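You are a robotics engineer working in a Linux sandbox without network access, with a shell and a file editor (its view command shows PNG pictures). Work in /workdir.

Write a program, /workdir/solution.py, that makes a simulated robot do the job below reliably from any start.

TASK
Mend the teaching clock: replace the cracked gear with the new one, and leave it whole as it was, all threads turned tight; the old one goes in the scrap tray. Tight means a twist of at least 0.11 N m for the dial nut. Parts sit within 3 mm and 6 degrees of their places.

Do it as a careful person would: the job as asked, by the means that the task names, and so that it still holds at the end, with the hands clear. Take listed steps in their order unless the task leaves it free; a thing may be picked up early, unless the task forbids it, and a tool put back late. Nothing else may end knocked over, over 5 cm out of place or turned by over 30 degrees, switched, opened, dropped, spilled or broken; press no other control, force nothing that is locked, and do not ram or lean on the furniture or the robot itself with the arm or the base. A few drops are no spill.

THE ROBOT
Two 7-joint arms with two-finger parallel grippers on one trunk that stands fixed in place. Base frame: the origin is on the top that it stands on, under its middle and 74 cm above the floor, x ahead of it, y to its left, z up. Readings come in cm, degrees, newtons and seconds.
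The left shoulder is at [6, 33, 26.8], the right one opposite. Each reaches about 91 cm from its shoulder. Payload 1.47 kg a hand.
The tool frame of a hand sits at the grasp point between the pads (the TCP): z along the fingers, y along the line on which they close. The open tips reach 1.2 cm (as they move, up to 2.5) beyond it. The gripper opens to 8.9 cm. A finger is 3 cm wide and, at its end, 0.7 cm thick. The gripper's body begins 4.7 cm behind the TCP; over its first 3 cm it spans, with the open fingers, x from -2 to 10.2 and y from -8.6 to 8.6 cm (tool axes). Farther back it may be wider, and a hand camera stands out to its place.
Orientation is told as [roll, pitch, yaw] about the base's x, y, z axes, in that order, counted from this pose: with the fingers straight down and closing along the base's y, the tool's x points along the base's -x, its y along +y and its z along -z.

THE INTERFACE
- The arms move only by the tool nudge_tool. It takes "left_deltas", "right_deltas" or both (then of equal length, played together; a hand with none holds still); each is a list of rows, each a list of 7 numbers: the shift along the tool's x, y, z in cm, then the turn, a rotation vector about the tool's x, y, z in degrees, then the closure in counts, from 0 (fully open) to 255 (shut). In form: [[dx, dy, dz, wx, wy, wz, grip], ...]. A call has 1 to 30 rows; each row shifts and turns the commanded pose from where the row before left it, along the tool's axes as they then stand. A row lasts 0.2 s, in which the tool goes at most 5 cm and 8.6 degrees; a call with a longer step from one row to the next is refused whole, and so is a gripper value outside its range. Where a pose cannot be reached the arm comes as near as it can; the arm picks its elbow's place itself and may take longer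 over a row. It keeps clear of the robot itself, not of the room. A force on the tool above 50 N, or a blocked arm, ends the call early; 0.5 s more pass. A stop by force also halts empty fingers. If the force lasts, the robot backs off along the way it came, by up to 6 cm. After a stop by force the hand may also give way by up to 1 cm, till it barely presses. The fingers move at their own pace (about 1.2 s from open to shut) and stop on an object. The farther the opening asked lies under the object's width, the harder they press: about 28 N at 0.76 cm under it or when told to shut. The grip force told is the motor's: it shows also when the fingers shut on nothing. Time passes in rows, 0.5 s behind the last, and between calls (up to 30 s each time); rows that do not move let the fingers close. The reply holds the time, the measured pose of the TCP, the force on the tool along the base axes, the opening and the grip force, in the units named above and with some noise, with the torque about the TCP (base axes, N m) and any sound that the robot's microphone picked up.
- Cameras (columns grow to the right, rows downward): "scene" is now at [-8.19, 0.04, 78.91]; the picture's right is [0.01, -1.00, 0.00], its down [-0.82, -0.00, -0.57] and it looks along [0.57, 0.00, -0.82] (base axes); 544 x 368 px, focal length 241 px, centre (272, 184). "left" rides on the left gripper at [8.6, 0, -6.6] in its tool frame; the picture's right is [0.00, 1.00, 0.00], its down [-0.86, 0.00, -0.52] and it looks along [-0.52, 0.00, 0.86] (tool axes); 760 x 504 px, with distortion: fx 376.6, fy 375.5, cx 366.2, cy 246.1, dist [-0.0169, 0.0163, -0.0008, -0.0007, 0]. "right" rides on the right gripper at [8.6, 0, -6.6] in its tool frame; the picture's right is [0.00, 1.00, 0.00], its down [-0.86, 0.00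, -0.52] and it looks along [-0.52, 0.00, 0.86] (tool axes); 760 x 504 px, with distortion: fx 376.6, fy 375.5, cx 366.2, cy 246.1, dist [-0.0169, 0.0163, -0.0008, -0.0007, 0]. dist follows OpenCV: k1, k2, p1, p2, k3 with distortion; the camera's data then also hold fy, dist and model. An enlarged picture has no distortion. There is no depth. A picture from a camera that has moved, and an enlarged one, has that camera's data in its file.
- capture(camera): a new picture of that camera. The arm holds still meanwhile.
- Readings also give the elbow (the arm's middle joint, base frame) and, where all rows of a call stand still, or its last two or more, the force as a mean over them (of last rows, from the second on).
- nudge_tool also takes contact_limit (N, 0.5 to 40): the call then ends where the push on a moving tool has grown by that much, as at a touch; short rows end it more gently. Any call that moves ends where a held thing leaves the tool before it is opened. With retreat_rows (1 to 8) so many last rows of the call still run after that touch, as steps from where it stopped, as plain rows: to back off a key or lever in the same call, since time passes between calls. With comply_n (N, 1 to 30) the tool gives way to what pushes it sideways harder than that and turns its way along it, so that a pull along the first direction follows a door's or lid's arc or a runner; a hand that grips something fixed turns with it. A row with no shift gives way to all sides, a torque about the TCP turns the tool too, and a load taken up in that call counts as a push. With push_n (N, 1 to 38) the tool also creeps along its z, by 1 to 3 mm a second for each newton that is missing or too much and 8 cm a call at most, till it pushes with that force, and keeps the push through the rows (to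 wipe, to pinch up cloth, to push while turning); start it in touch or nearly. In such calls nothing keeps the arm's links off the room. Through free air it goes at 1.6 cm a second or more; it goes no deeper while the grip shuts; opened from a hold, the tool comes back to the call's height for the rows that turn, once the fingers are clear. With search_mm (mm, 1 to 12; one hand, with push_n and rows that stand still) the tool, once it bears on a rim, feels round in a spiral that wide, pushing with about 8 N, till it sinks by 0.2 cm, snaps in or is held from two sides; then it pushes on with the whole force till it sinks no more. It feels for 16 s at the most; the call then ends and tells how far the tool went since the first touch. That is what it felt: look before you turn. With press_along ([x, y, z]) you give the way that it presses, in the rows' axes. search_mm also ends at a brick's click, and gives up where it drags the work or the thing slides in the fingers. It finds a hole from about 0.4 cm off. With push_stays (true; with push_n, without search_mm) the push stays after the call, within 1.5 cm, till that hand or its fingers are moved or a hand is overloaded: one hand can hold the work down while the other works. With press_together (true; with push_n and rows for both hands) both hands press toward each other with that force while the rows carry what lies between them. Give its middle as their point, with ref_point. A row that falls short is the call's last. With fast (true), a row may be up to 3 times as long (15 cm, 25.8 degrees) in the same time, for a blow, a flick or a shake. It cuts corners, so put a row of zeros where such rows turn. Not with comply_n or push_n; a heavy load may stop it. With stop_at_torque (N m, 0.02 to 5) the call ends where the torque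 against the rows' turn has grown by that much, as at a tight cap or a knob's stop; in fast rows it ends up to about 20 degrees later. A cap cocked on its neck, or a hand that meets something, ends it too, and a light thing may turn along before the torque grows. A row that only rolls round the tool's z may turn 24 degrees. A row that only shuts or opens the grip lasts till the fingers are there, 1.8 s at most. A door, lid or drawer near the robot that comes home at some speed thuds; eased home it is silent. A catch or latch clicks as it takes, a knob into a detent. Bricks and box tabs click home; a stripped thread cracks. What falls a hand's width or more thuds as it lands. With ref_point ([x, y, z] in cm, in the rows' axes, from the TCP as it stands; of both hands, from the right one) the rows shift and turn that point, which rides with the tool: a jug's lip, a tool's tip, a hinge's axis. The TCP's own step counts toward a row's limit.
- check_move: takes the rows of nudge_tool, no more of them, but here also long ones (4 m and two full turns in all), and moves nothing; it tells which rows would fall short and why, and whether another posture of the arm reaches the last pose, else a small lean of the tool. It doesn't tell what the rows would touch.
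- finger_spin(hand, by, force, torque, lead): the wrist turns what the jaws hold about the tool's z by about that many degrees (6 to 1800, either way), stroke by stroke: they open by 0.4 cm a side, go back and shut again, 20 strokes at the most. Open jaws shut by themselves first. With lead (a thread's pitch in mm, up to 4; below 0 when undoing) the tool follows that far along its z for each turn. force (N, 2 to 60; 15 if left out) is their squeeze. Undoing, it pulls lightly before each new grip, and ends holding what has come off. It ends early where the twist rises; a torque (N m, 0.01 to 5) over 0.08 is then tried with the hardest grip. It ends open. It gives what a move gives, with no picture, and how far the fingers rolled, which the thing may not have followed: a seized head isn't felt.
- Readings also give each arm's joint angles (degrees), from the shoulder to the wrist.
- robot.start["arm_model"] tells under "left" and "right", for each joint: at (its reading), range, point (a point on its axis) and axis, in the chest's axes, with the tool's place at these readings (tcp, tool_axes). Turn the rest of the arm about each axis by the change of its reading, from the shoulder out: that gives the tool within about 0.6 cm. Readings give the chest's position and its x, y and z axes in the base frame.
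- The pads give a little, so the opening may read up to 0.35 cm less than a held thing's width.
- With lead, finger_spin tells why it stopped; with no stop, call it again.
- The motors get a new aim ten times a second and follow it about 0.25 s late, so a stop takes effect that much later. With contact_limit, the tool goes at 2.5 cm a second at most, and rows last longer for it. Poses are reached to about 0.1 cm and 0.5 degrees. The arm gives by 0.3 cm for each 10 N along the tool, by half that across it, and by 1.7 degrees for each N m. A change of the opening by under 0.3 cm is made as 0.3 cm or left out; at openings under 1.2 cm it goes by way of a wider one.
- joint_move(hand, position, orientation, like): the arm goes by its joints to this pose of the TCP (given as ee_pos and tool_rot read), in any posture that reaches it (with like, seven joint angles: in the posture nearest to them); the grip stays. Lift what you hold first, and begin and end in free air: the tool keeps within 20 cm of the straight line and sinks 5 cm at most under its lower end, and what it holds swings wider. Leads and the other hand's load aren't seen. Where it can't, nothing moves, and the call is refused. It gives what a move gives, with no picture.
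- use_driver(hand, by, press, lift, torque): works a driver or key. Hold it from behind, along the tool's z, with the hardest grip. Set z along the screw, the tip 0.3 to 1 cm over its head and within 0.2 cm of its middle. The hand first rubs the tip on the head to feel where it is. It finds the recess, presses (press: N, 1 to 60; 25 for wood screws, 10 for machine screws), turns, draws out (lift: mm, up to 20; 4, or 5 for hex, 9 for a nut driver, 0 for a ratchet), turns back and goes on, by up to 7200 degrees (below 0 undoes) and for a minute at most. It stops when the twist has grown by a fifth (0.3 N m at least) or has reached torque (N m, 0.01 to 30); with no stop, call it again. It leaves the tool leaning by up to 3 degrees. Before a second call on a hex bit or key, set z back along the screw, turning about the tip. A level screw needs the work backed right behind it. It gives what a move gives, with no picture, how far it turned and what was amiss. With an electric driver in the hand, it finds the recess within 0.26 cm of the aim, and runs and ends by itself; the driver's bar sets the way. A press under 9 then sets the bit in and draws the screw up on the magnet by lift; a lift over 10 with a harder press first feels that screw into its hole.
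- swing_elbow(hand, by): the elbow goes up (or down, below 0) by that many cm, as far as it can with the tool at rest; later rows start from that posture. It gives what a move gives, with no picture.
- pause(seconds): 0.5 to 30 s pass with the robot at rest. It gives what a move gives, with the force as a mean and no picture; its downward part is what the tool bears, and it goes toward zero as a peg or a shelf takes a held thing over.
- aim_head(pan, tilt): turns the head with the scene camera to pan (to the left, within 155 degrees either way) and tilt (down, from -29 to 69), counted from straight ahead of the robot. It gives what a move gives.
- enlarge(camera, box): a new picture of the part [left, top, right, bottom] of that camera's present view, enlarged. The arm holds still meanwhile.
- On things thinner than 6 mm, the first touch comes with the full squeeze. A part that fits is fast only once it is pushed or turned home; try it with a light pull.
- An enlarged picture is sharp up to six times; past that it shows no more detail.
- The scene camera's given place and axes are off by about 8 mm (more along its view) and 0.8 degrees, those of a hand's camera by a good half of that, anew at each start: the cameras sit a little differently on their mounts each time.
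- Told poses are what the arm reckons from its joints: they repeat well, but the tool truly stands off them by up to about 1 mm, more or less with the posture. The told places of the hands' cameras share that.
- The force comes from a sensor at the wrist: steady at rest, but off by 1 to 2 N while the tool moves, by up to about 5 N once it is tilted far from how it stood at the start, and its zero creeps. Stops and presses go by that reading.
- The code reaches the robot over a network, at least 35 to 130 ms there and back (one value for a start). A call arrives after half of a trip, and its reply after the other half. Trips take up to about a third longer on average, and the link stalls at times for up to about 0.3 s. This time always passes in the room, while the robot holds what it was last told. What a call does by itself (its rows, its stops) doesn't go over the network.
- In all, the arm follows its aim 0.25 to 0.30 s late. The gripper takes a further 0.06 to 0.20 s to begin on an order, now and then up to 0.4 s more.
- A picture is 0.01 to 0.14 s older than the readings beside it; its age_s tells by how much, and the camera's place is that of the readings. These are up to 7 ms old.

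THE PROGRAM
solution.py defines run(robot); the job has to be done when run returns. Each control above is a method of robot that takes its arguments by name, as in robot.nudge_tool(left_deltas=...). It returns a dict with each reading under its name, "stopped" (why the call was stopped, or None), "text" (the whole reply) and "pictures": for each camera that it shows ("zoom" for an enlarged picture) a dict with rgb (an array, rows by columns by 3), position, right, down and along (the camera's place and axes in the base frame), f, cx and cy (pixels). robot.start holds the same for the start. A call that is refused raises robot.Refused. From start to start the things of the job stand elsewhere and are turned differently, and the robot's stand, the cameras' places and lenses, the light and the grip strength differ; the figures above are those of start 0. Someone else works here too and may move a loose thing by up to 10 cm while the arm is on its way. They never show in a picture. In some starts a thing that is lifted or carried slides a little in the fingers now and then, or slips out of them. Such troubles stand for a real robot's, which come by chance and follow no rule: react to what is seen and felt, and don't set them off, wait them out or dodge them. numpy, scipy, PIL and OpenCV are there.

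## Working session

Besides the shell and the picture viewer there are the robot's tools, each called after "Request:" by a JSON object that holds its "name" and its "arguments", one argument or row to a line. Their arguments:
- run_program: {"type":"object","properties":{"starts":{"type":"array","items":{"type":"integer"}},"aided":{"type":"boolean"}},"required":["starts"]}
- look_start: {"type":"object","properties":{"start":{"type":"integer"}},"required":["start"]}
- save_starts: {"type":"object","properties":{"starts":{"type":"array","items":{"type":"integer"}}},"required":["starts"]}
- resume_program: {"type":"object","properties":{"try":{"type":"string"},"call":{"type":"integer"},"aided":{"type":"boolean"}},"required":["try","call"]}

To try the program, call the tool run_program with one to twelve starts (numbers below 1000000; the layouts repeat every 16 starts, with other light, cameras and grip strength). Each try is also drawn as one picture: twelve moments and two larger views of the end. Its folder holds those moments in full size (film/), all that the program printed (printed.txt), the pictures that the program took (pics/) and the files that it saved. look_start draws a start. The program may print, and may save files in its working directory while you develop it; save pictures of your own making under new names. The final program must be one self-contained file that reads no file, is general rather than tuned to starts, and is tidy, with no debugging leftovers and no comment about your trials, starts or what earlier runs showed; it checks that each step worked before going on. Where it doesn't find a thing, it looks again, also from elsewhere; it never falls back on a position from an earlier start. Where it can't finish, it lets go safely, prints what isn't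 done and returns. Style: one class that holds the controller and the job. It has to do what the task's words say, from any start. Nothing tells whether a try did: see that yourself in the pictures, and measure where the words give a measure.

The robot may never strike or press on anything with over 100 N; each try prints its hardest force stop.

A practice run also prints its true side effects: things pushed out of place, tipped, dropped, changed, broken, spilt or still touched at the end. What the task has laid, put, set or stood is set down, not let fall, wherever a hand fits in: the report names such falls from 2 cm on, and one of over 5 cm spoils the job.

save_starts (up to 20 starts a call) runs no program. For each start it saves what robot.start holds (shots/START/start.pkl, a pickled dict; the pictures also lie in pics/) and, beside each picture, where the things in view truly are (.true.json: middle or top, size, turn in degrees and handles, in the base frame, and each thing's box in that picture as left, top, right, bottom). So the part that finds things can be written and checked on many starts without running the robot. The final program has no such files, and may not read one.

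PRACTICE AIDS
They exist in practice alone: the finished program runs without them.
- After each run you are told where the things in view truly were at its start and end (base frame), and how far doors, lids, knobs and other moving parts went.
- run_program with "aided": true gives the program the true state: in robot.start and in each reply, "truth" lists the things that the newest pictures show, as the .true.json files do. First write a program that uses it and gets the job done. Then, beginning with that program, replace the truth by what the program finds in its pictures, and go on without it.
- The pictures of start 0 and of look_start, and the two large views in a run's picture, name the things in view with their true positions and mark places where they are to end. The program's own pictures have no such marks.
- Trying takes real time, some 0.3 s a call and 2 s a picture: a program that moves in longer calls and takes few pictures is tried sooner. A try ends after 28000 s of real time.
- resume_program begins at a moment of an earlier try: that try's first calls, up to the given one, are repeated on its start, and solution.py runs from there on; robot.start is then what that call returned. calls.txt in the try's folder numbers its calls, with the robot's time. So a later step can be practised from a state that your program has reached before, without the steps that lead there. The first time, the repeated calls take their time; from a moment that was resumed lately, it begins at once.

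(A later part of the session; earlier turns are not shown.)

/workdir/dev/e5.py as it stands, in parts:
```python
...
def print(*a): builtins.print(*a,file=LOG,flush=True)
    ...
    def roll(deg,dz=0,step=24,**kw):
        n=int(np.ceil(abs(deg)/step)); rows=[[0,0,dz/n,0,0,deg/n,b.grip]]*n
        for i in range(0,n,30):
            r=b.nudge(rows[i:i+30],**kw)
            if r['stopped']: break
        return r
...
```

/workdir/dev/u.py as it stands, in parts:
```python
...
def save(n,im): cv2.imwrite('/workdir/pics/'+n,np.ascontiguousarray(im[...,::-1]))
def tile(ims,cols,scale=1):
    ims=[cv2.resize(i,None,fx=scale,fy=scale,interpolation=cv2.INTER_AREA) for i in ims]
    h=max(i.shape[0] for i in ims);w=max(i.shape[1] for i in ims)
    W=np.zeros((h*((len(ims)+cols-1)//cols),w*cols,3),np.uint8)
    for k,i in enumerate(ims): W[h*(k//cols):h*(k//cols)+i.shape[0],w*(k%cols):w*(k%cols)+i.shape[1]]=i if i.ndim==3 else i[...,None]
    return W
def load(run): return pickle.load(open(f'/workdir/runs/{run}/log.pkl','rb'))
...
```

```bash
cd /workdir; cat dev/e5.py; cat dev/mont.py; ls runs/010_start2; cat shots/0/pics/*scene*.true.json | head -c 5000
```

```text
TIP=2.55
import builtins
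LOG=open('log.txt','w')
def print(*a): builtins.print(*a,file=LOG,flush=True)
def run(robot):
    t0=time.time()
    T={t['name']:t for t in robot.start['truth'] if 'centre' in t}
    d=T['teaching clock dial']; c=np.array(d['centre'])*[1,1,0]; th=d['yaw']
    off,tmax,step={41:(0,.2,24),91:(.1,.3,12),-1:(.15,1.2,24),137:(.2,.2,12),49:(0.05,.6,24),135:(.12,.2,8),44:(0,.15,24),4:(0.25,.2,24)}[int(th)]
    W=lambda x,y,z: c+Rz(th)@np.array([x,y,z])
    h='left' if (c[1]>0 and th<90) else 'right'; o='right' if h=='left' else 'left'
    sg=1 if h=='right' else -1
    b=B(robot,h); bo=B(robot,o); k=Kin(robot.start['arm_model'][h],np.array(robot.start['chest position']))
    cam=lambda a: down(th+a+180)   # camera toward board angle a
    cnt=lambda w: int(np.interp(w,[0,1.2,2.28,3.29,5.4,8.88],[255,220,190,160,100,0]))
    def st(tag):
        b.show(tag)
    def tr(*ns):
        for n in ns:
            t=b.truth[n]; print('     ',n,(Rz(-th)@(np.array(t['centre'])-c)).round(2),t['yaw']-th,t['tilt'],t['foot_top_z'])
    def snap(tag,half=5,z=True):
        p,R=b.pose(); b.cap(tag=tag)
        if z: b.zoomat(p+R@[0,0,2.2],half,tag=tag)
    def roll(deg,dz=0,step=24,**kw):
        n=int(np.ceil(abs(deg)/step)); rows=[[0,0,dz/n,0,0,deg/n,b.grip]]*n
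        for i in range(0,n,30):
            r=b.nudge(rows[i:i+30],**kw)
            if r['stopped']: break
        return r
    def face(a):  # pure roll until the camera is toward board angle a
        x=b.pose()[1][:,0]; cur=np.degrees(np.arctan2(x[1],x[0]))-th
        d=((a-az+th+180)%360-180)-((cur-az+th+180)%360-180)
        if abs(d)>1: roll(-d)
    def fine(p,R):
        for i in range(3):
            b.go(p,R,step=4)
            if np.linalg.norm((b.pose()[0]-p)[:2])<.05: break
    def up(z,step=3): p=b.pose()[0]; b.go([p[0],p[1],z],step=step)
    p,R=bo.pose(); bo.go([p[0],p[1],42],step=5); bo.go([54 if th>90 else 48,(33 if o=='left' else -33) if th>20 else 22,46],step=5); bo.show('parked')
    p,R=b.pose(); b.go([p[0],p[1],34],step=5)
    sh=np.array([6,33 if h=='left' else -33]); az=np.degrees(np.arctan2(*(c[:2]-sh)[::-1])); a0=az-th
    near=lambda a: a if abs((a-a0+180)%360-180)<=90 else a+180
    q,e=k.ik(W(0,0,30),cam(a0))
    r=b.upd(robot.joint_move(hand=h,position=W(0,0,30).tolist(),orientation=R2rpy(cam(a0)).tolist(),like=q.tolist())); st('jm'); b.cap(tag='high')
    b.grip=cnt(3.8)
    b.go(W(0,0,18),cam(a0),step=5); st('above'); b.cap(tag='cal')
    roll(75); b.cap(tag='cal'); roll(70); b.cap(tag='cal')
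    R=down(b.last[h+'_tool_rot'][2]); b.go(W(0,0,12),R); b.cap(tag='cal'); fine(W(0,0,7.4+TIP),R); st('at'); snap('at nut')
    for i in range(12):
        b.setgrip(255)
        if i==0:
            st('grip')
            for j in range(10): b.nudge([[0,0,0,0,0,-3,255]]); st('  loosen')
            roll(-260,-.1)
        else: roll(-290,-.1)
        st('stroke %d'%i); z=b.pose()[0][2]
        if i>=4:
            b.nudge([[0,0,-.1,0,0,0,255]]*2); st('pull')
            if b.pose()[0][2]-z>.1:
                b.nudge([[0,0,-.1,0,0,0,255]]*2,contact_limit=5); st('pull2')
                if b.pose()[0][2]-z>.25: break
                b.nudge([[0,0,.2,0,0,0,255]])
            b.nudge([[0,0,.2,0,0,0,255]])
        b.grip=cnt(3.8); b.nudge([[0,0,0,0,0,0,b.grip]]*3+[[0,0,0,0,0,290/13,b.grip]]*13)
    snap('nut off'); tr('dial nut','minute hand')
    def put(x,y,z,a,op,name):
        R=cam(a); p=b.pose()[0]; b.go(W(x,y,p[2]),R,step=4); b.go(W(x,y,z+.3),R)
        b.go(W(x,y,z-.4),R,step=.1,contact_limit=3); st('put '+name)
        b.setgrip(cnt(op)); q=b.pose()[0]; up(q[2]+3); snap('put '+name,z=False); tr(name); up(13.5); return q
    def take(P,a,op,name,lift=13):
        R=cam(a); b.grip=cnt(op); face(a); b.go([P[0],P[1],13.5],R,step=4); b.cap(tag='high '+name); b.go(P+[0,0,2.5],R); snap('pre '+name); fine(P,R); st('at '+name)
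        b.setgrip(255); st('grip '+name); snap('grip '+name); tr(name)
        b.go(P+[0,0,2.5],R,step=.7); up(lift); st('lift'); snap('lift '+name); tr(name)
    def insert(x,y,ztop,zseat,a,name):
        R=cam(a); face(a); p=b.pose()[0]; b.go(W(x,y,p[2]),R,step=4); fine(W(x+off,y,ztop+.4),R); st('over '+name); snap('over '+name); tr(name)
        for j in range(4):
            p=b.pose()[0]; n=int((p[2]-zseat+.3)/.15)+1
            r=b.nudge([[0,0,.15,0,0,0,255]]*min(n,30),contact_limit=5); st('  insert %.2f'%(b.pose()[0][2]-zseat))
            if b.pose()[0][2]<zseat+.15: break
            if j>=1 and r['stopped']:
                r=b.nudge([[0,0,0,0,0,0,255]]*3,push_n=8,search_mm=3); st('  search %.2f'%(b.pose()[0][2]-zseat)); print(r['text'].split('head pan')[1])
        snap('seated '+name); tr(name)
    def release(name):
        b.setgrip(cnt(3.8)); up(b.pose()[0][2]+2.5); snap('left '+name); tr(name); up(13.5)
    aM=near(90); aH=near(0)
    b.grip=255; up(13.5); snap('lift nut'); face(aM)
    pn=put(-16,-3,.8+.2+TIP,aM,4.5,'dial nut')
    take(W(0,0,6.15+TIP),aM,3.8,'minute hand')
    pm=put(-21,-12,.8+.15+TIP,aM,4,'minute hand')
    take(W(0,0,4.65+TIP),aH,3.8,'hour hand',lift=12.5)
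    ph=put(16,1.5,.8+.85+TIP,aH,4,'hour hand')
    take(W(0,-4.2,3.55+TIP),aH,3.8,'cracked gear',lift=12.5)
    put(-24,8,1.2+.75+TIP,aH,4,'cracked gear')
    take(W(18.5,-7,.8+.75+TIP),aH,3.8,'new gear',lift=12.5)
    insert(0,-4.2,4.4+.75+TIP,3.55+TIP,aH,'new gear'); release('new gear')
    take(ph,aH,3.8,'hour hand',lift=12.5)
    insert(0,0,8.3+.85+TIP,4.65+TIP,aH,'hour hand'); release('hour hand')
    take(pm,aM,3.8,'minute hand')
    insert(0,0,8.3+.15+TIP,6.1+TIP,aM,'minute hand'); release('minute hand')
    take(pn,aM,4.2,'dial nut')
    b.go(W(0,0,13),cam(aM),step=4); face(a0+145); R=down(b.last[h+'_tool_rot'][2])
    fine(W(off/2,0,8.3+.2+TIP+.4),R); snap('over nut'); tr('dial nut')
    b.nudge([[0,0,.1,0,0,0,255]]*12,contact_limit=4); st('nut touch'); snap('nut touch'); tr('dial nut')
    b.nudge([[0,0,.1,0,0,0,255]]); st('nut press')
    for i in range(12):
        r=roll(290,.1,step=step,stop_at_torque=.06); st('screw %d'%i)
        if r['stopped']: break
        if i<2:
            b.nudge([[0,0,-.15,0,0,0,255]]*2); st('  pull'); b.nudge([[0,0,.3,0,0,0,255]]); 
        b.cap(tag='screw'); tr('dial nut')
        b.grip=cnt(3.8); b.nudge([[0,0,0,0,0,0,b.grip]]*3+[[0,0,0,0,0,-290/13,b.grip]]*13); b.setgrip(255)
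    snap('stop'); tr('dial nut','minute hand','hour hand')
    b.grip=cnt(3.8); b.setgrip(b.grip); face(a0+60); b.setgrip(255); st('regrip')
    for j in range(60):
        r=b.nudge([[0,0,0,0,0,2,255]]); st('  tighten'); 
        if 'sound' in r['text']: print(r['text'].split('head pan')[1])
        if abs(b.last[h+'_moment'][2])>=tmax: break
    snap('tight'); tr('dial nut','minute hand','hour hand','teaching clock dial')
    release('dial nut'); b.go(W(0,0,20)); snap('end')
    print('wall',time.time()-t0)
    b.save()
import sys
from PIL import Image, ImageDraw
import os
def mont(fs,out,cols=3,scale=1.0):
    ims=[Image.open(f).convert('RGB') for f in fs]
    w=int(max(i.width for i in ims)*scale);h=int(max(i.height for i in ims)*scale)
    W=Image.new('RGB',(w*min(cols,len(ims)),h*((len(ims)+cols-1)//cols)))
    for k,i in enumerate(ims):
        i=i.resize((int(i.width*scale),int(i.height*scale)),Image.LANCZOS)
        ImageDraw.Draw(i).text((3,3),os.path.basename(fs[k]),fill=(255,0,255))
        W.paste(i,(w*(k%cols),h*(k//cols)))
    W.save(out)
if __name__=='__main__':
    mont(sys.argv[4:],sys.argv[1],int(sys.argv[2]),float(sys.argv[3]))
calls.txt
film
film.png
log.pkl
log.txt
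pics
printed.txt
solution.py
{"time_s": 0.0, "things": [{"name": "teaching clock dial", "centre": [46.6, -6.0, 4.5], "size": [23.2, 23.2, 7.4], "yaw": 41.0, "tilt": 0, "foot_top_z": [0.8, 8.3], "box": [256, 160, 316, 211]}, {"name": "new gear", "centre": [65.2, 0.8, 1.9], "size": [6.2, 6.2, 2.1], "yaw": 41.0, "tilt": 0, "foot_top_z": [0.8, 2.9], "box": [261, 144, 276, 155]}, {"name": "hour hand", "centre": [47.7, -5.1, 4.9], "size": [9.5, 6.7, 2.1], "yaw": 41.0, "tilt": 0, "foot_top_z": [3.8, 5.9], "box": [275, 168, 295, 188]}, {"name": "minute hand", "centre": [43.9, -2.9, 6.3], "size": [10.3, 2.2, 1.1], "yaw": 131.0, "tilt": 3, "foot_top_z": [5.5, 7.2], "box": [267, 177, 288, 191]}, {"name": "dial nut", "centre": [46.6, -6.0, 7.8], "size": [2.8, 2.8, 1.2], "yaw": 41.0, "tilt": 0, "foot_top_z": [7.2, 8.4], "box": [283, 170, 290, 178]}, {"name": "cracked gear", "centre": [49.3, -9.2, 3.9], "size": [6.2, 6.2, 2.1], "yaw": 41.0, "tilt": 0, "foot_top_z": [2.8, 4.9], "box": [289, 169, 302, 183]}, {"name": "scrap tray", "top": [23.2, -15.6, 1.2], "size": [10.0, 10.0], "yaw": 41.0}, {"name": "leaflet", "centre": [21.7, 22.1, 13.3], "size": [42.0, 19.3, 26.5], "yaw": 51.0, "tilt": 0, "foot_top_z": [0.0, 26.5], "box": [113, 178, 270, 316]}, {"name": "clock lesson board", "centre": [46.6, -6.0, 0.9], "size": [62.0, 31.0, 1.7], "yaw": 41.0, "tilt": 0, "foot_top_z": [0.0, 1.7], "box": [209, 127, 375, 273]}]}
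```

```bash
cd /workdir; cat > dev/v1.py <<'E'
from u import *
L=load('010_start2')
print([(i,l[0],l[1][0]) for i,l in enumerate(L)])
save('a.png',tile([L[i][2]['rgb'] for i in (0,1,3,4,5,6)],2,.9))
print(L[1][4])
E
cd dev; python v1.py
```

```text
[(0, 'high', 'r'), (1, 'cal', 'r'), (2, 'cal', 'r'), (3, 'cal', 'r'), (4, 'cal', 'r'), (5, 'at nut', 'r'), (6, 'at nut', 'z'), (7, 'nut off', 'r'), (8, 'nut off', 'z'), (9, 'lift nut', 'r'), (10, 'lift nut', 'z'), (11, 'put dial nut', 'r'), (12, 'high minute hand', 'r'), (13, 'pre minute hand', 'r'), (14, 'pre minute hand', 'z'), (15, 'grip minute hand', 'r'), (16, 'grip minute hand', 'z'), (17, 'lift minute hand', 'r'), (18, 'lift minute hand', 'z'), (19, 'put minute hand', 'r'), (20, 'high hour hand', 'r'), (21, 'pre hour hand', 'r'), (22, 'pre hour hand', 'z'), (23, 'grip hour hand', 'r'), (24, 'grip hour hand', 'z'), (25, 'lift hour hand', 'r'), (26, 'lift hour hand', 'z'), (27, 'put hour hand', 'r'), (28, 'high cracked gear', 'r'), (29, 'pre cracked gear', 'r'), (30, 'pre cracked gear', 'z'), (31, 'grip cracked gear', 'r'), (32, 'grip cracked gear', 'z'), (33, 'lift cracked gear', 'r'), (34, 'lift cracked gear', 'z'), (35, 'put cracked gear', 'r'), (36, 'high new gear', 'r'), (37, 'pre new gear', 'r'), (38, 'pre new gear', 'z'), (39, 'grip new gear', 'r'), (40, 'grip new gear', 'z'), (41, 'lift new gear', 'r'), (42, 'lift new gear', 'z'), (43, 'over new gear', 'r'), (44, 'over new gear', 'z'), (45, 'seated new gear', 'r'), (46, 'seated new gear', 'z'), (47, 'left new gear', 'r'), (48, 'left new gear', 'z'), (49, 'high hour hand', 'r'), (50, 'pre hour hand', 'r'), (51, 'pre hour hand', 'z'), (52, 'grip hour hand', 'r'), (53, 'grip hour hand', 'z'), (54, 'lift hour hand', 'r'), (55, 'lift hour hand', 'z'), (56, 'over hour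 hand', 'r'), (57, 'over hour hand', 'z'), (58, 'seated hour hand', 'r'), (59, 'seated hour hand', 'z'), (60, 'left hour hand', 'r'), (61, 'left hour hand', 'z'), (62, 'high minute hand', 'r'), (63, 'pre minute hand', 'r'), (64, 'pre minute hand', 'z'), (65, 'grip minute hand', 'r'), (66, 'grip minute hand', 'z'), (67, 'lift minute hand', 'r'), (68, 'lift minute hand', 'z'), (69, 'over minute hand', 'r'), (70, 'over minute hand', 'z'), (71, 'seated minute hand', 'r'), (72, 'seated minute hand', 'z'), (73, 'left minute hand', 'r'), (74, 'left minute hand', 'z'), (75, 'high dial nut', 'r'), (76, 'pre dial nut', 'r'), (77, 'pre dial nut', 'z'), (78, 'grip dial nut', 'r'), (79, 'grip dial nut', 'z'), (80, 'lift dial nut', 'r'), (81, 'lift dial nut', 'z'), (82, 'over nut', 'r'), (83, 'over nut', 'z'), (84, 'nut touch', 'r'), (85, 'nut touch', 'z'), (86, 'screw', 'r'), (87, 'screw', 'r'), (88, 'screw', 'r'), (89, 'screw', 'r'), (90, 'screw', 'r'), (91, 'screw', 'r'), (92, 'screw', 'r'), (93, 'stop', 'r'), (94, 'stop', 'z'), (95, 'tight', 'r'), (96, 'tight', 'z'), (97, 'left dial nut', 'r'), (98, 'left dial nut', 'z'), (99, 'end', 'r'), (100, 'end', 'z')]
[{'name': 'teaching clock dial', 'centre': [51.1, -21.6, 4.5], 'size': [23.2, 23.2, 7.4], 'yaw': -1.0, 'tilt': 0, 'foot_top_z': [0.8, 8.3]}, {'name': 'new gear', 'centre': [69.5, -28.9, 1.9], 'size': [6.2, 6.2, 2.1], 'yaw': -1.0, 'tilt': 0, 'foot_top_z': [0.8, 2.9]}, {'name': 'hour hand', 'centre': [52.5, -21.7, 4.9], 'size': [9.5, 6.7, 2.1], 'yaw': -1.0, 'tilt': 0, 'foot_top_z': [3.8, 5.9]}, {'name': 'minute hand', 'centre': [51.2, -17.6, 6.3], 'size': [10.3, 2.2, 1.1], 'yaw': 89.0, 'tilt': 3, 'foot_top_z': [5.5, 7.2]}, {'name': 'dial nut', 'centre': [51.1, -21.6, 7.8], 'size': [2.8, 2.8, 1.2], 'yaw': -1.0, 'tilt': 0, 'foot_top_z':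 [7.2, 8.4]}, {'name': 'cracked gear', 'centre': [51.0, -25.8, 3.9], 'size': [6.2, 6.2, 2.1], 'yaw': -1.0, 'tilt': 0, 'foot_top_z': [2.8, 4.9]}, {'name': 'scrap tray', 'top': [27.2, -13.3, 1.2], 'size': [10.0, 10.0], 'yaw': -1.0}, {'name': 'clock lesson board', 'centre': [51.1, -21.6, 0.9], 'size': [62.0, 31.0, 1.7], 'yaw': -1.0, 'tilt': 0, 'foot_top_z': [0.0, 1.7]}, {'name': 'scrap tray', 'centre': [27.2, -13.3, 1.9], 'size': [11.0, 11.0, 2.2], 'yaw': -1.0, 'tilt': 0, 'foot_top_z': [0.8, 3.0]}, {'name': 'leaflet', 'centre': [34.2, 11.7, 13.3], 'size': [42.0, 19.3, 26.5], 'yaw': -8.0, 'tilt': 0, 'foot_top_z': [0.0, 26.5]}]
```

View /workdir/pics/a.png

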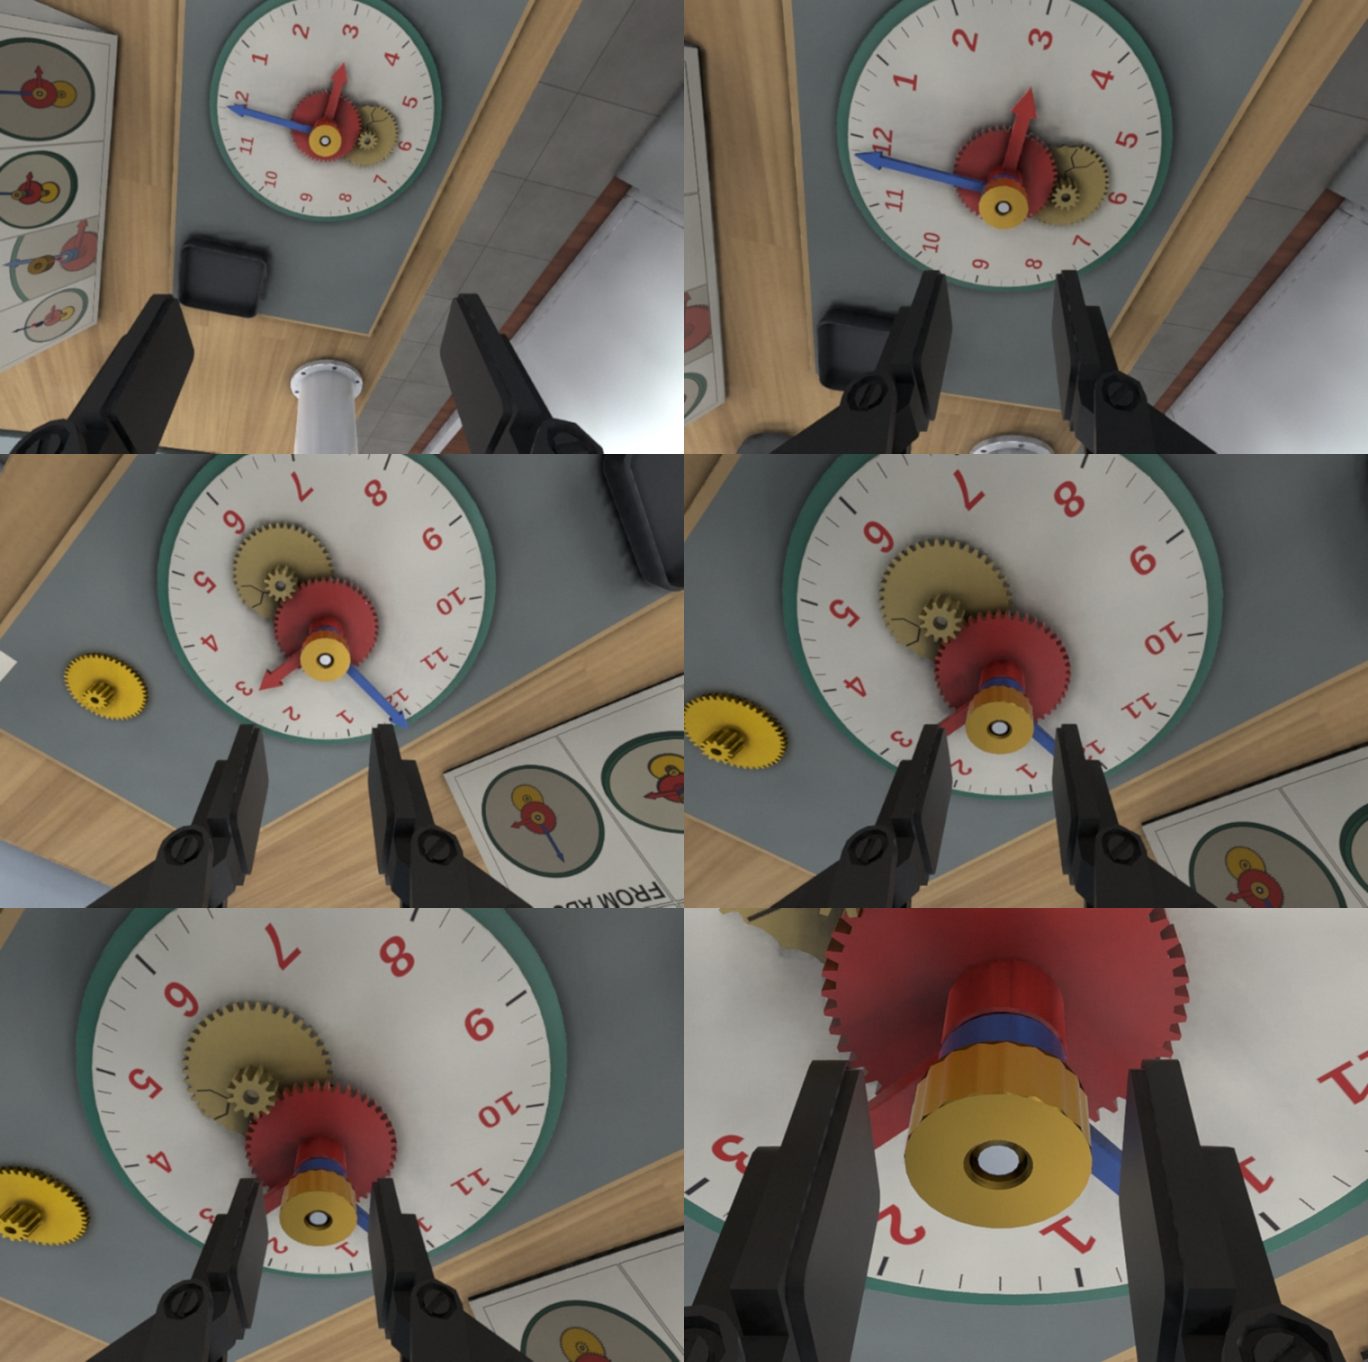

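```bash
cd /workdir/dev; cat > v2.py <<'E'
from u import *
L=load('010_start2')
for i in (5,6): print({k:v for k,v in L[i][2].items() if k!='rgb'}, L[i][3])
ims=[]
for s in (0,1,2,3,4,6,8,12):
    L=load(f'010_start{s}')
    i=[k for k,l in enumerate(L) if l[0]=='high new gear'][0]
    j=[k for k,l in enumerate(L) if l[0]=='over new gear'][0]
    ims+= [L[i][2]['rgb'],L[j][2]['rgb']]
save('a.png',tile(ims,4,.5))
E
python v2.py
```

```text
{'position': array([ 45.43, -28.12,  16.54]), 'right': array([-0.755,  0.656, -0.004]), 'down': array([0.561, 0.648, 0.515]), 'along': array([ 0.34 ,  0.387, -0.857]), 'f': 376.6, 'cx': 366.2, 'cy': 246.1, 'fy': 375.5, 'dist': array([-0.017,  0.016, -0.001, -0.001,  0.   ]), 'model': 'radial', 'age_s': 0.098} (array([ 51.09, -21.58,   9.97]), array([[-0.656, -0.755,  0.001],
       [-0.755,  0.656, -0.001],
       [ 0.   , -0.002, -1.   ]]))
{'position': array([ 45.44, -28.12,  16.54]), 'right': array([-0.755,  0.656, -0.004]), 'down': array([0.56 , 0.648, 0.515]), 'along': array([ 0.341,  0.387, -0.857]), 'f': 905.5, 'cx': 381.0, 'cy': 38.7, 'age_s': 0.102} (array([ 51.09, -21.58,   9.97]), array([[-0.656, -0.755,  0.001],
       [-0.755,  0.656, -0.001],
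       [ 0.   , -0.002, -1.   ]]))
```

View /workdir/pics/a.png

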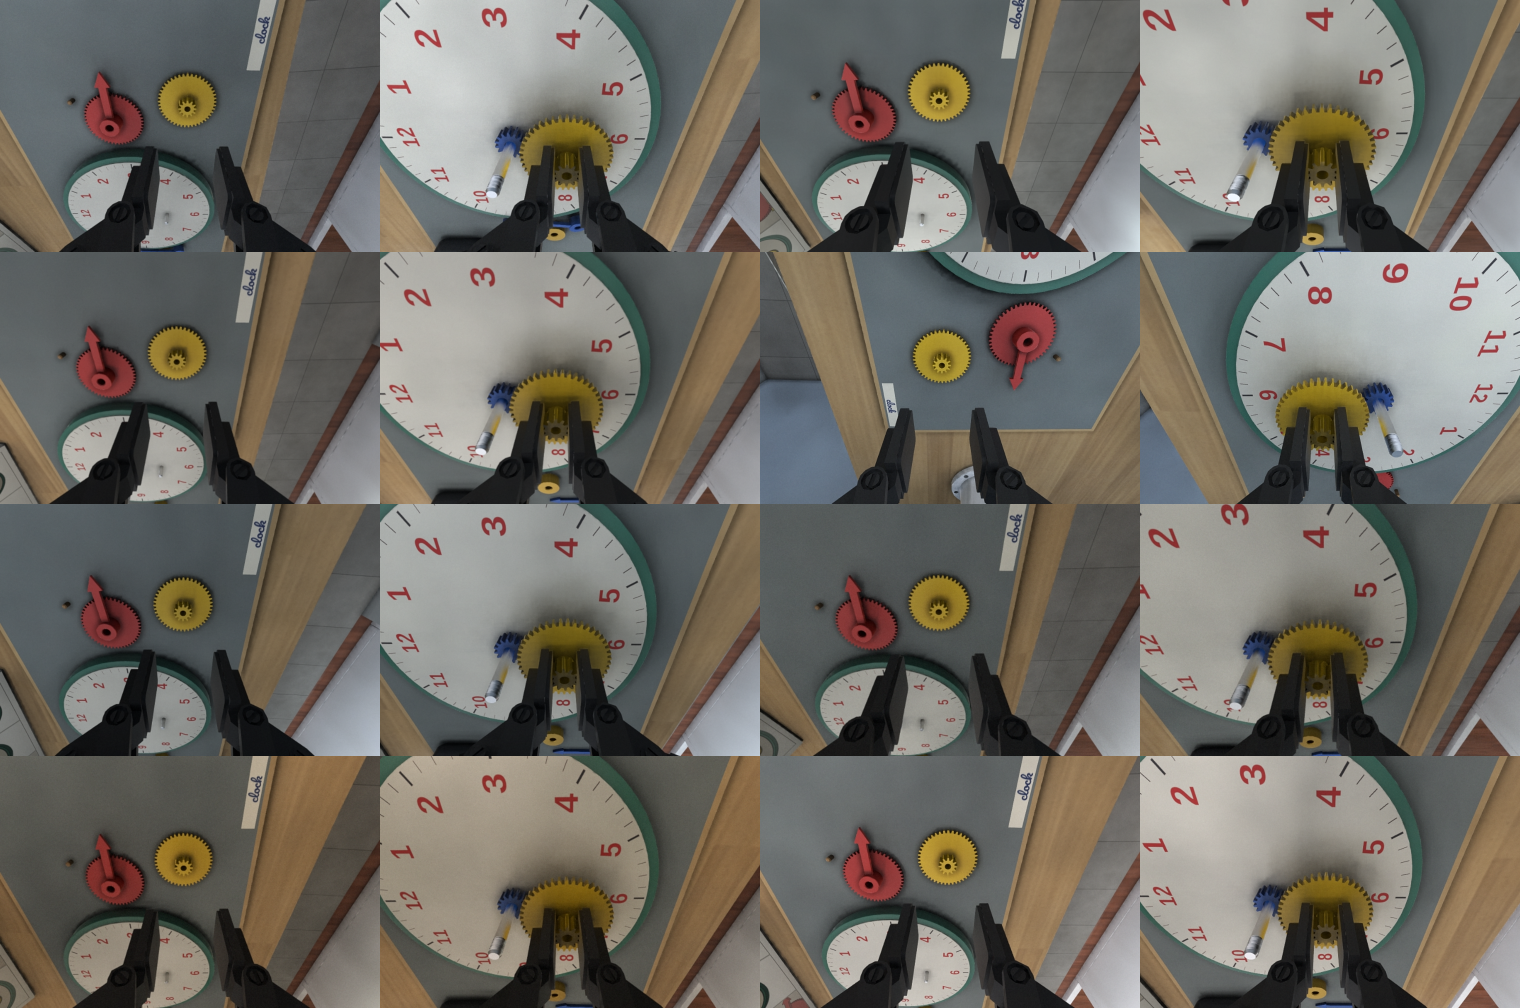

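```bash
cd /workdir/dev; cat > p1.py <<'E'
from u import *
from scipy.optimize import least_squares
from scipy.ndimage import map_coordinates
def rv(v): return Rot.from_rotvec(v,degrees=True).as_matrix()
def cam(p,m):
    A=np.array([p['right'],p['down'],p['along']]).T
    U,_,V=np.linalg.svd(A);A=U@V
    return p['position']+A@m[:3],A@rv(m[3:])
def dist(p,x,y):
    if 'dist' not in p: return x,y
    k1,k2,p1,p2,k3=p['dist'];r2=x*x+y*y;g=1+k1*r2+k2*r2*r2+k3*r2**3
    return x*g+2*p1*x*y+p2*(r2+2*x*x),y*g+p1*(r2+2*y*y)+2*p2*x*y
def project(p,m,P):
    o,A=cam(p,m);q=(P-o)@A;z=np.maximum(q[...,2],1e-3);x,y=dist(p,np.clip(q[...,0]/z,-2,2),np.clip(q[...,1]/z,-2,2))
    return np.stack([p['f']*x+p['cx'],p.get('fy',p['f'])*y+p['cy']],-1)
def norm(p,uv):
    a=(uv[...,0]-p['cx'])/p['f'];b=(uv[...,1]-p['cy'])/p.get('fy',p['f']);x,y=a,b
    for i in range(3):
        X,Y=dist(p,x,y);x=x+a-X;y=y+b-Y
    return np.stack([x,y,np.ones_like(x)],-1)
def hit(p,m,n,z):
    o,A=cam(p,m);d=n@A.T;return o+d*((z-o[2])/d[...,2:])
def sample(p,m,P):
    uv=project(p,m,P).astype(np.float32)
    return cv2.remap(p['rgb'].astype(np.float32),uv[...,0],uv[...,1],cv2.INTER_LINEAR,borderValue=(0,0,0))
def polar(d,r,a,z=2.8):
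    a=np.radians(a+d[2]);return np.stack(np.broadcast_arrays(d[0]+r*np.cos(a),d[1]+r*np.sin(a),z+0*a),-1)
def green(c): return (c[...,1]-c[...,0])/(c.sum(-1)+30)
RF=10.5
def rim(p,m,d,span):
    a=np.arange(3,360,3.)[np.arange(119)%2==0][:,None]; r=np.linspace(RF-span,RF+span,41)[None]
    c=sample(p,m,polar(d,r,a)); R=c[...,0]; g=green(c)
    out=[]
    for k in range(len(a)):
        s=R[k,:-6]-R[k,6:]; s=np.where(g[k,6:]>.06,s,0); j=np.argmax(s)
        hi=R[k,max(j-3,0)];lo=R[k,min(j+9,40)]
        if s[j]<20 or hi<2*lo or g[k,max(j-3,0)]>.04: continue
        seg=R[k,max(j-3,0):j+10]; t=np.argmax(seg<(hi+lo)/2)
        x=max(j-3,0)+t-((hi+lo)/2-seg[t])/(seg[t-1]-seg[t]+1e-6)
        out.append(polar(d,r[0,0]+x*span/20,a[k,0]))
    return norm(p,project(p,m,np.array(out).reshape(-1,3)))
def ticks(p,m,d):
    a=np.arange(60)*6.; da=np.linspace(-2.4,2.4,33)
    c=np.mean([sample(p,m,polar(d,r,a[:,None]+da)) for r in (10.0,10.1,10.2)],0); L=c.mean(-1)
    base=np.linspace(L[:,:4].mean(1),L[:,-4:].mean(1),33).T; dark=1-L/(base+1)
    w=np.clip(dark-.4*dark.max(1,keepdims=True),0,None)
    sat=(np.ptp(c,axis=-1)/(c.max(-1)+1)).max(1)
    ok=(dark.max(1)>.08)&(base.min(1)>60)&(np.abs(base[:,0]/(base[:,-1]+1)-1)<.1)&(sat<.3)&(dark.min(1)>-.15)
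    off=(w*da).sum(1)/(w.sum(1)+1e-9)
    return norm(p,project(p,m,polar(d,10.1,a+off)[ok])),a[ok]
def resid(p,m,d,ob,RF=RF,z=2.8,zt=2.8):
    nr,(nt,a)=ob
    e=np.linalg.norm(hit(p,m,nr,z)[:,:2]-d[:2],axis=1)-RF
    q=hit(p,m,nt,zt)[:,:2]-d[:2]; an=np.radians(a+d[2])
    return np.r_[e,q[:,1]*np.cos(an)-q[:,0]*np.sin(an)]
def yawphase(p,m,d):
    a=np.arange(0,360,.25)[None]; c=sample(p,m,polar(d,np.array([9.7,9.9,10.1])[:,None],a)).mean(0); L=c.mean(-1)
    from scipy.ndimage import grey_closing
    B=grey_closing(L,size=15,mode='wrap'); dark=np.where(B>60,1-L/(B+1),0)
    f=dark.reshape(12,-1).mean(0); f=sum(np.roll(f,k) for k in range(-3,4)); return (np.argmax(f)*.25+15)%30-15
def single(p,m,d):
    d=np.array(d,float)
    for span in (1.2,.5):
        nr=rim(p,m,d,span)
        if len(nr)<12: return None
        f=least_squares(lambda x:np.r_[np.linalg.norm(hit(p,m,nr,2.8+x[2])[:,:2]-x[:2],axis=1)-RF],[d[0],d[1],0],loss='soft_l1',f_scale=.03); d[:2]=f.x[:2]
    return d,f.x[2]
def calibrate(ps,d,free=False):
    m=np.zeros(6); obs=[]; ds=[]
    for p in ps:
        # own pose per view
        mm=m.copy(); dd=np.array(d,float)
        for span in (1.3,.5):
            nr=rim(p,mm,dd,span)
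            mm=least_squares(lambda x:np.r_[np.linalg.norm(hit(p,x,nr,2.8)[:,:2]-dd[:2],axis=1)-RF,.02*x],mm,loss='soft_l1',f_scale=.03).x
        dd[2]+=yawphase(p,mm,dd)
        obs.append((rim(p,mm,dd,.4),ticks(p,mm,dd)))
    def F(x):
        k=(x[9],x[10],2.8) if free else ()
        return np.concatenate([resid(p,x[:6],x[6:9],o,*k) for p,o in zip(ps,obs)]+[.003*x[:6]])
    f=least_squares(F,np.r_[m,d,[RF,2.8] if free else []],loss='soft_l1',f_scale=.02)
    return f.x,np.sqrt(np.median(f.fun**2))*1.48,[(len(o[0]),len(o[1][0])) for o in obs]
if __name__=='__main__':
  import time
  for s in (0,1,2,3,4,6,8,12):
    L=load(f'010_start{s}'); t=L[0][4][0]; assert 'dial' in t['name']
    d=np.array([*t['centre'][:2],t['yaw']]); t0=time.time()
    for free in (False,True):
        x,e,n=calibrate([L[i][2] for i in range(6)],d,free)
        print(s,x[:6].round(2),(x[6:9]-d).round(2),x[9:],round(e,4),n if not free else '',round(time.time()-t0,2))
E
python p1.py
```

```text
0 [-0.3   0.12  0.02  0.37  0.31 -0.6 ] [-0.03  0.03  0.09] [] 0.0394 [(53, 53), (47, 46), (47, 47), (48, 46), (42, 39), (41, 41)] 0.15
0 [ -2.76   0.46  -0.31   0.08   8.66 -14.45] [-0.04  0.06 16.26] [10.797  2.765] 0.0207  0.37
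1 [ -2.44   0.94   1.59   0.5   10.05 -15.68] [-0.12  0.02 18.9 ] [] 0.0443 [(49, 47), (44, 42), (42, 41), (44, 42), (37, 36), (38, 36)] 0.2
1 [-1.09  0.61  0.96  0.15  4.47 -6.47] [-0.13  0.06  8.17] [10.775  2.778] 0.0229  0.42
2 [-0.91 -0.13 -0.06  0.17  4.79 -8.32] [-0.13 -0.13  9.84] [] 0.0444 [(54, 56), (49, 49), (50, 51), (49, 49), (43, 42), (43, 41)] 0.2
2 [-0.41 -0.26 -0.76 -0.27  2.96 -5.11] [-0.12 -0.1   6.13] [10.813  2.824] 0.0268  0.39
3 [ 0.56 -0.49 -0.03  0.26 -1.52  2.35] [-0.09 -0.01 -2.37] [] 0.0359 [(58, 57), (51, 52), (53, 53), (53, 55), (47, 47), (47, 44)] 0.15
3 [ 0.14 -0.55 -0.53  0.01 -0.21  0.22] [-0.08  0.01  0.12] [10.788  2.74 ] 0.0176  0.29
4 [-0.53  0.16 -0.02  0.42  1.74 -2.64] [-0.    0.01  2.64] [] 0.0356 [(53, 54), (48, 46), (48, 47), (47, 46), (42, 41), (42, 42)] 0.13
4 [-0.92  0.11 -0.54  0.08  2.91 -4.52] [0.01 0.02 4.86] [10.785  2.765] 0.0139  0.3
6 [ -2.31   0.28   0.89   0.25   9.85 -15.5 ] [-0.05 -0.06 18.63] [] 0.037 [(52, 50), (46, 49), (45, 46), (47, 46), (40, 38), (41, 39)] 0.2
6 [-0.27 -0.04  0.18 -0.08  2.35 -2.86] [-0.03 -0.04  3.91] [10.786  2.798] 0.0123  0.39
8 [ 2.53  0.09 -0.02  0.78 -9.07 16.17] [ -0.06  -0.01 -17.84] [] 0.0427 [(51, 56), (50, 53), (49, 53), (52, 54), (45, 45), (45, 45)] 0.22
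8 [ 1.07 -0.24 -0.83  0.49 -4.06  7.58] [-0.05 -0.02 -7.87] [10.828  2.787] 0.0153  0.45
12 [ 0.23  0.06  0.31  0.2  -1.28  2.05] [ 0.07 -0.11 -2.86] [] 0.0386 [(52, 52), (46, 45), (46, 46), (47, 49), (42, 40), (41, 41)] 0.17
12 [-0.06 -0.02 -0.24 -0.17 -0.31  0.5 ] [ 0.09 -0.1  -1.03] [10.793  2.77 ] 0.0137  0.32
```

```bash
cd /workdir/dev; sed -i 's/^RF=10.5/RF=10.8/' p1.py; cat > p1b.py <<'E'
from p1 import *
for s in (0,1,2,3,4,6,8,12):
    L=load(f'010_start{s}'); t=L[0][4][0]; assert 'dial' in t['name']
    d=np.array([*t['centre'][:2],t['yaw']])
    idx=list(range(6))+[i for i,l in enumerate(L) if l[1]!='zoom' and l[0] in('high cracked gear','pre cracked gear','high new gear','over new gear','put hour hand','put dial nut')]
    ps=[]
    for i in idx:
        if len(rim(L[i][2],np.zeros(6),d,1.3))>15: ps.append(L[i][2])
    for free in (False,True):
        x,e,n=calibrate(ps,d,free)
        print(s,x[:6].round(2),(x[6:9]-d).round(2),x[9:],round(e,4),len(n))
        if not free: x0=x
    m=x0[:6];d=x0[6:9];out=[]
    for p in ps:
        ob=(rim(p,m,d,.4),ticks(p,m,d))
        f=least_squares(lambda y:resid(p,m,d+y[:3],ob,RF,2.8+y[3],2.8+y[3]),np.zeros(4),loss='soft_l1',f_scale=.02); out.append([*f.x,np.median(abs(f.fun))*1.48])
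    if s in(1,8): print(np.array(out).round(3))
E
python p1b.py
```

```text
0 [-0.31  0.05 -0.58  0.    0.22 -0.3 ] [-0.02  0.04 -0.25] [] 0.0218 10
0 [-0.32  0.05 -0.53  0.04  0.23 -0.3 ] [-0.02  0.04 -0.23] [10.797  2.752] 0.019 10
1 [0.01 0.49 0.83 0.01 0.21 0.59] [-0.12  0.07 -0.09] [] 0.0304 10
1 [0.01 0.49 0.88 0.03 0.21 0.59] [-0.12  0.07 -0.08] [10.791  2.757] 0.0271 10
[[ 0.003  0.026  0.05  -0.017  0.01 ]
 [-0.026 -0.007  0.002 -0.05   0.008]
 [ 0.027 -0.     0.082  0.021  0.01 ]
 [-0.015  0.014  0.011  0.01   0.012]
 [-0.076 -0.032 -0.098 -0.039  0.017]
 [ 0.009 -0.01  -0.136  0.024  0.016]
 [ 0.074 -0.086 -0.08  -0.047  0.011]
 [-0.041 -0.039  0.008 -0.064  0.012]
 [-0.023 -0.013 -0.043  0.021  0.03 ]
 [ 0.014 -0.009 -0.064 -0.002  0.012]]
2 [ 0.49 -0.12 -0.65  0.06  0.01 -0.18] [-0.08 -0.07  0.38] [] 0.034 11
2 [ 0.49 -0.11 -0.59  0.09  0.01 -0.18] [-0.08 -0.07  0.38] [10.782  2.753] 0.036 11
3 [ 0.19 -0.6  -0.59 -0.12 -0.34  0.38] [-0.09 -0.   -0.08] [] 0.0211 9
3 [ 0.21 -0.56 -0.48  0.01 -0.39  0.41] [-0.09  0.   -0.13] [10.762  2.754] 0.0187 9
4 [-0.16  0.1  -0.62  0.1   0.35 -0.28] [ 0.02  0.02 -0.09] [] 0.0216 11
4 [-0.16  0.1  -0.57  0.15  0.34 -0.27] [ 0.02  0.02 -0.1 ] [10.799  2.739] 0.0163 11
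6 [ 0.26 -0.02  0.17 -0.05  0.5   0.22] [-0.04 -0.04  0.3 ] [] 0.0178 10
6 [ 0.25 -0.02  0.23 -0.02  0.52  0.21] [-0.03 -0.04  0.33] [10.778  2.771] 0.0163 10
8 [-0.3  -0.26 -0.81  0.61  0.27  0.45] [-0.06 -0.02  0.47] [] 0.0226 10
8 [-0.3  -0.26 -0.81  0.62  0.27  0.44] [-0.06 -0.02  0.47] [10.817  2.766] 0.0221 10
[[ 0.004 -0.027 -0.005  0.047  0.012]
 [ 0.012  0.018 -0.024 -0.006  0.009]
 [ 0.006  0.007 -0.004  0.008  0.009]
 [ 0.005 -0.019  0.014 -0.023  0.01 ]
 [ 0.011  0.015  0.017 -0.042  0.013]
 [ 0.001  0.02   0.01  -0.01   0.013]
 [-0.018 -0.061 -0.04   0.017  0.014]
 [ 0.014  0.024  0.021 -0.001  0.014]
 [ 0.059  0.053  0.029  0.053  0.019]
 [ 0.014  0.009 -0.006  0.029  0.014]]
12 [-0.12  0.07 -0.25 -0.02 -0.07 -0.04] [ 0.08 -0.09 -0.42] [] 0.0254 10
12 [-0.12  0.07 -0.18  0.02 -0.09 -0.02] [ 0.07 -0.08 -0.44] [10.789  2.743] 0.0225 10
```

```bash
cd /workdir/dev; cat > cal.py <<'E'
from p1 import *
C={}
for s in (0,1,2,3,4,6,8,12):
    L=load(f'010_start{s}'); t=L[0][4][0]
    d=np.array([*t['centre'][:2],t['yaw']])
    idx=list(range(6))+[i for i,l in enumerate(L) if l[1]!='zoom' and l[0] in('high cracked gear','pre cracked gear','high new gear','over new gear','put hour hand','put dial nut')]
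    ps=[L[i][2] for i in idx if len(rim(L[i][2],np.zeros(6),d,1.3))>15]
    x,e,n=calibrate(ps,d)
    c=sample(ps[1],x[:6],polar(x[6:9],np.array([[9.3]]),np.arange(0,360,2.)[None]))[0]; w=np.median(c,0)
    C[s]=(x[:6],x[6:9],w); print(s,w)
pickle.dump(C,open('cal.pkl','wb'))
E
python cal.py; cat > v3.py <<'E'
from u import *
L=load('010_start6')
tags=['grip minute hand','lift minute hand','pre hour hand','lift hour hand','pre new gear','over new gear','pre minute hand','pre dial nut','over nut']
ims=[]
for t in tags:
    k=[l for l in L if l[0]==t and l[1]=='zoom']; ims.append(k[-1][2]['rgb'])
save('a.png',tile(ims,3,.7))
E
python v3.py
```

```text
0 [184.984 187.692 186.451]
1 [171.286 173.1   168.18 ]
2 [162.113 160.249 154.323]
3 [174.885 180.709 182.221]
4 [143.589 145.403 143.377]
6 [155.969 154.278 146.969]
8 [149.694 139.8   123.521]
12 [199.438 194.512 185.007]
```

View /workdir/pics/a.png

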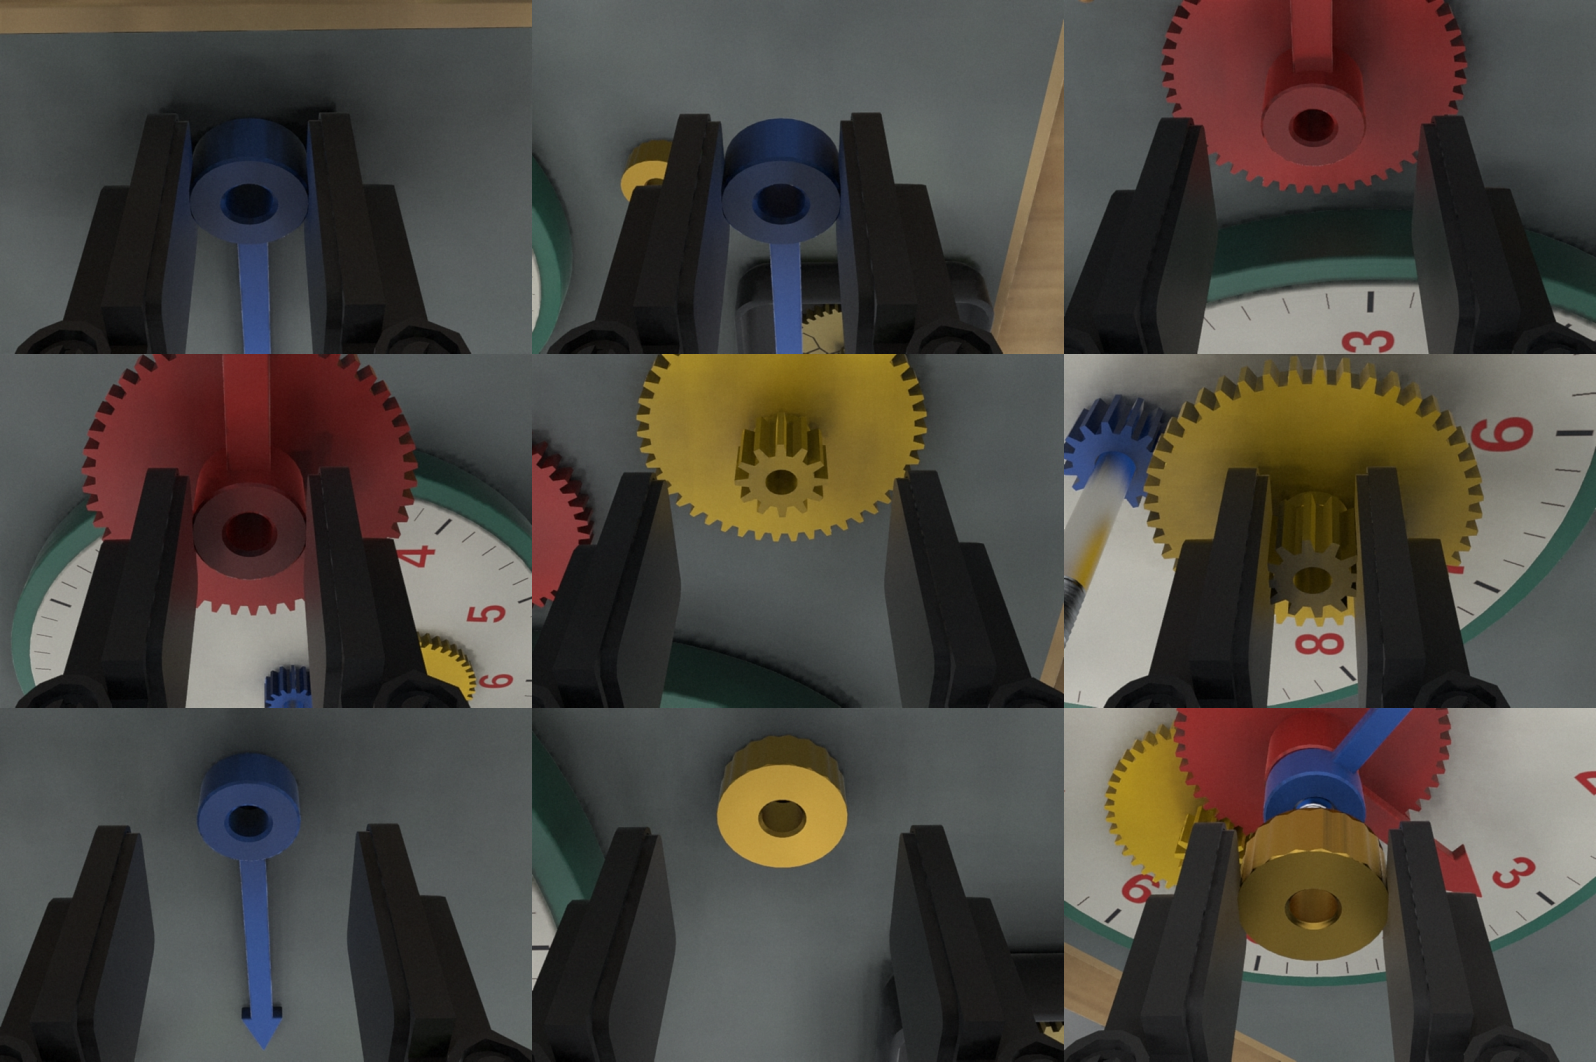

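```bash
cd /workdir/dev; cat > v4.py <<'E'
from u import *
C=pickle.load(open('cal.pkl','rb'))
def hs(rgb,w):
    c=cv2.GaussianBlur(rgb.astype(np.float32),(0,0),.8)*(w.mean()/w).astype(np.float32)+4
    h=cv2.cvtColor(c/255,cv2.COLOR_RGB2HSV); return h
ims=[]
tags=['cal','high new gear','lift minute hand','over new gear','over nut','high dial nut']
for s in (3,8,4):
    L=load(f'010_start{s}')
    for t in tags:
        p=[l for l in L if l[0]==t][-1][2]
        h=hs(p['rgb'],C[s][2]); H,S=h[...,0],h[...,1]
        o=(p['rgb']*.5).astype(np.uint8)
        o[((H>340)|(H<14))&(S>.33)]=(255,0,0)
        o[(H>205)&(H<250)&(S>.33)]=(0,80,255)
        o[(H>30)&(H<62)&(S>.3)]=(120,120,40)
        o[(H>30)&(H<41)&(S>.3)]=(120,60,100)
        o[(H>44)&(H<62)&(S>.58)]=(255,255,0)
        o[(H>25)&(H<=44)&(S>.58)]=(255,150,0)
        o[(H>130)&(H<185)&(S>.25)]=(0,200,0)
        ims.append(o)
save('a.png',tile(ims,3,.55))
E
python v4.py
```

```text
(no output)
```

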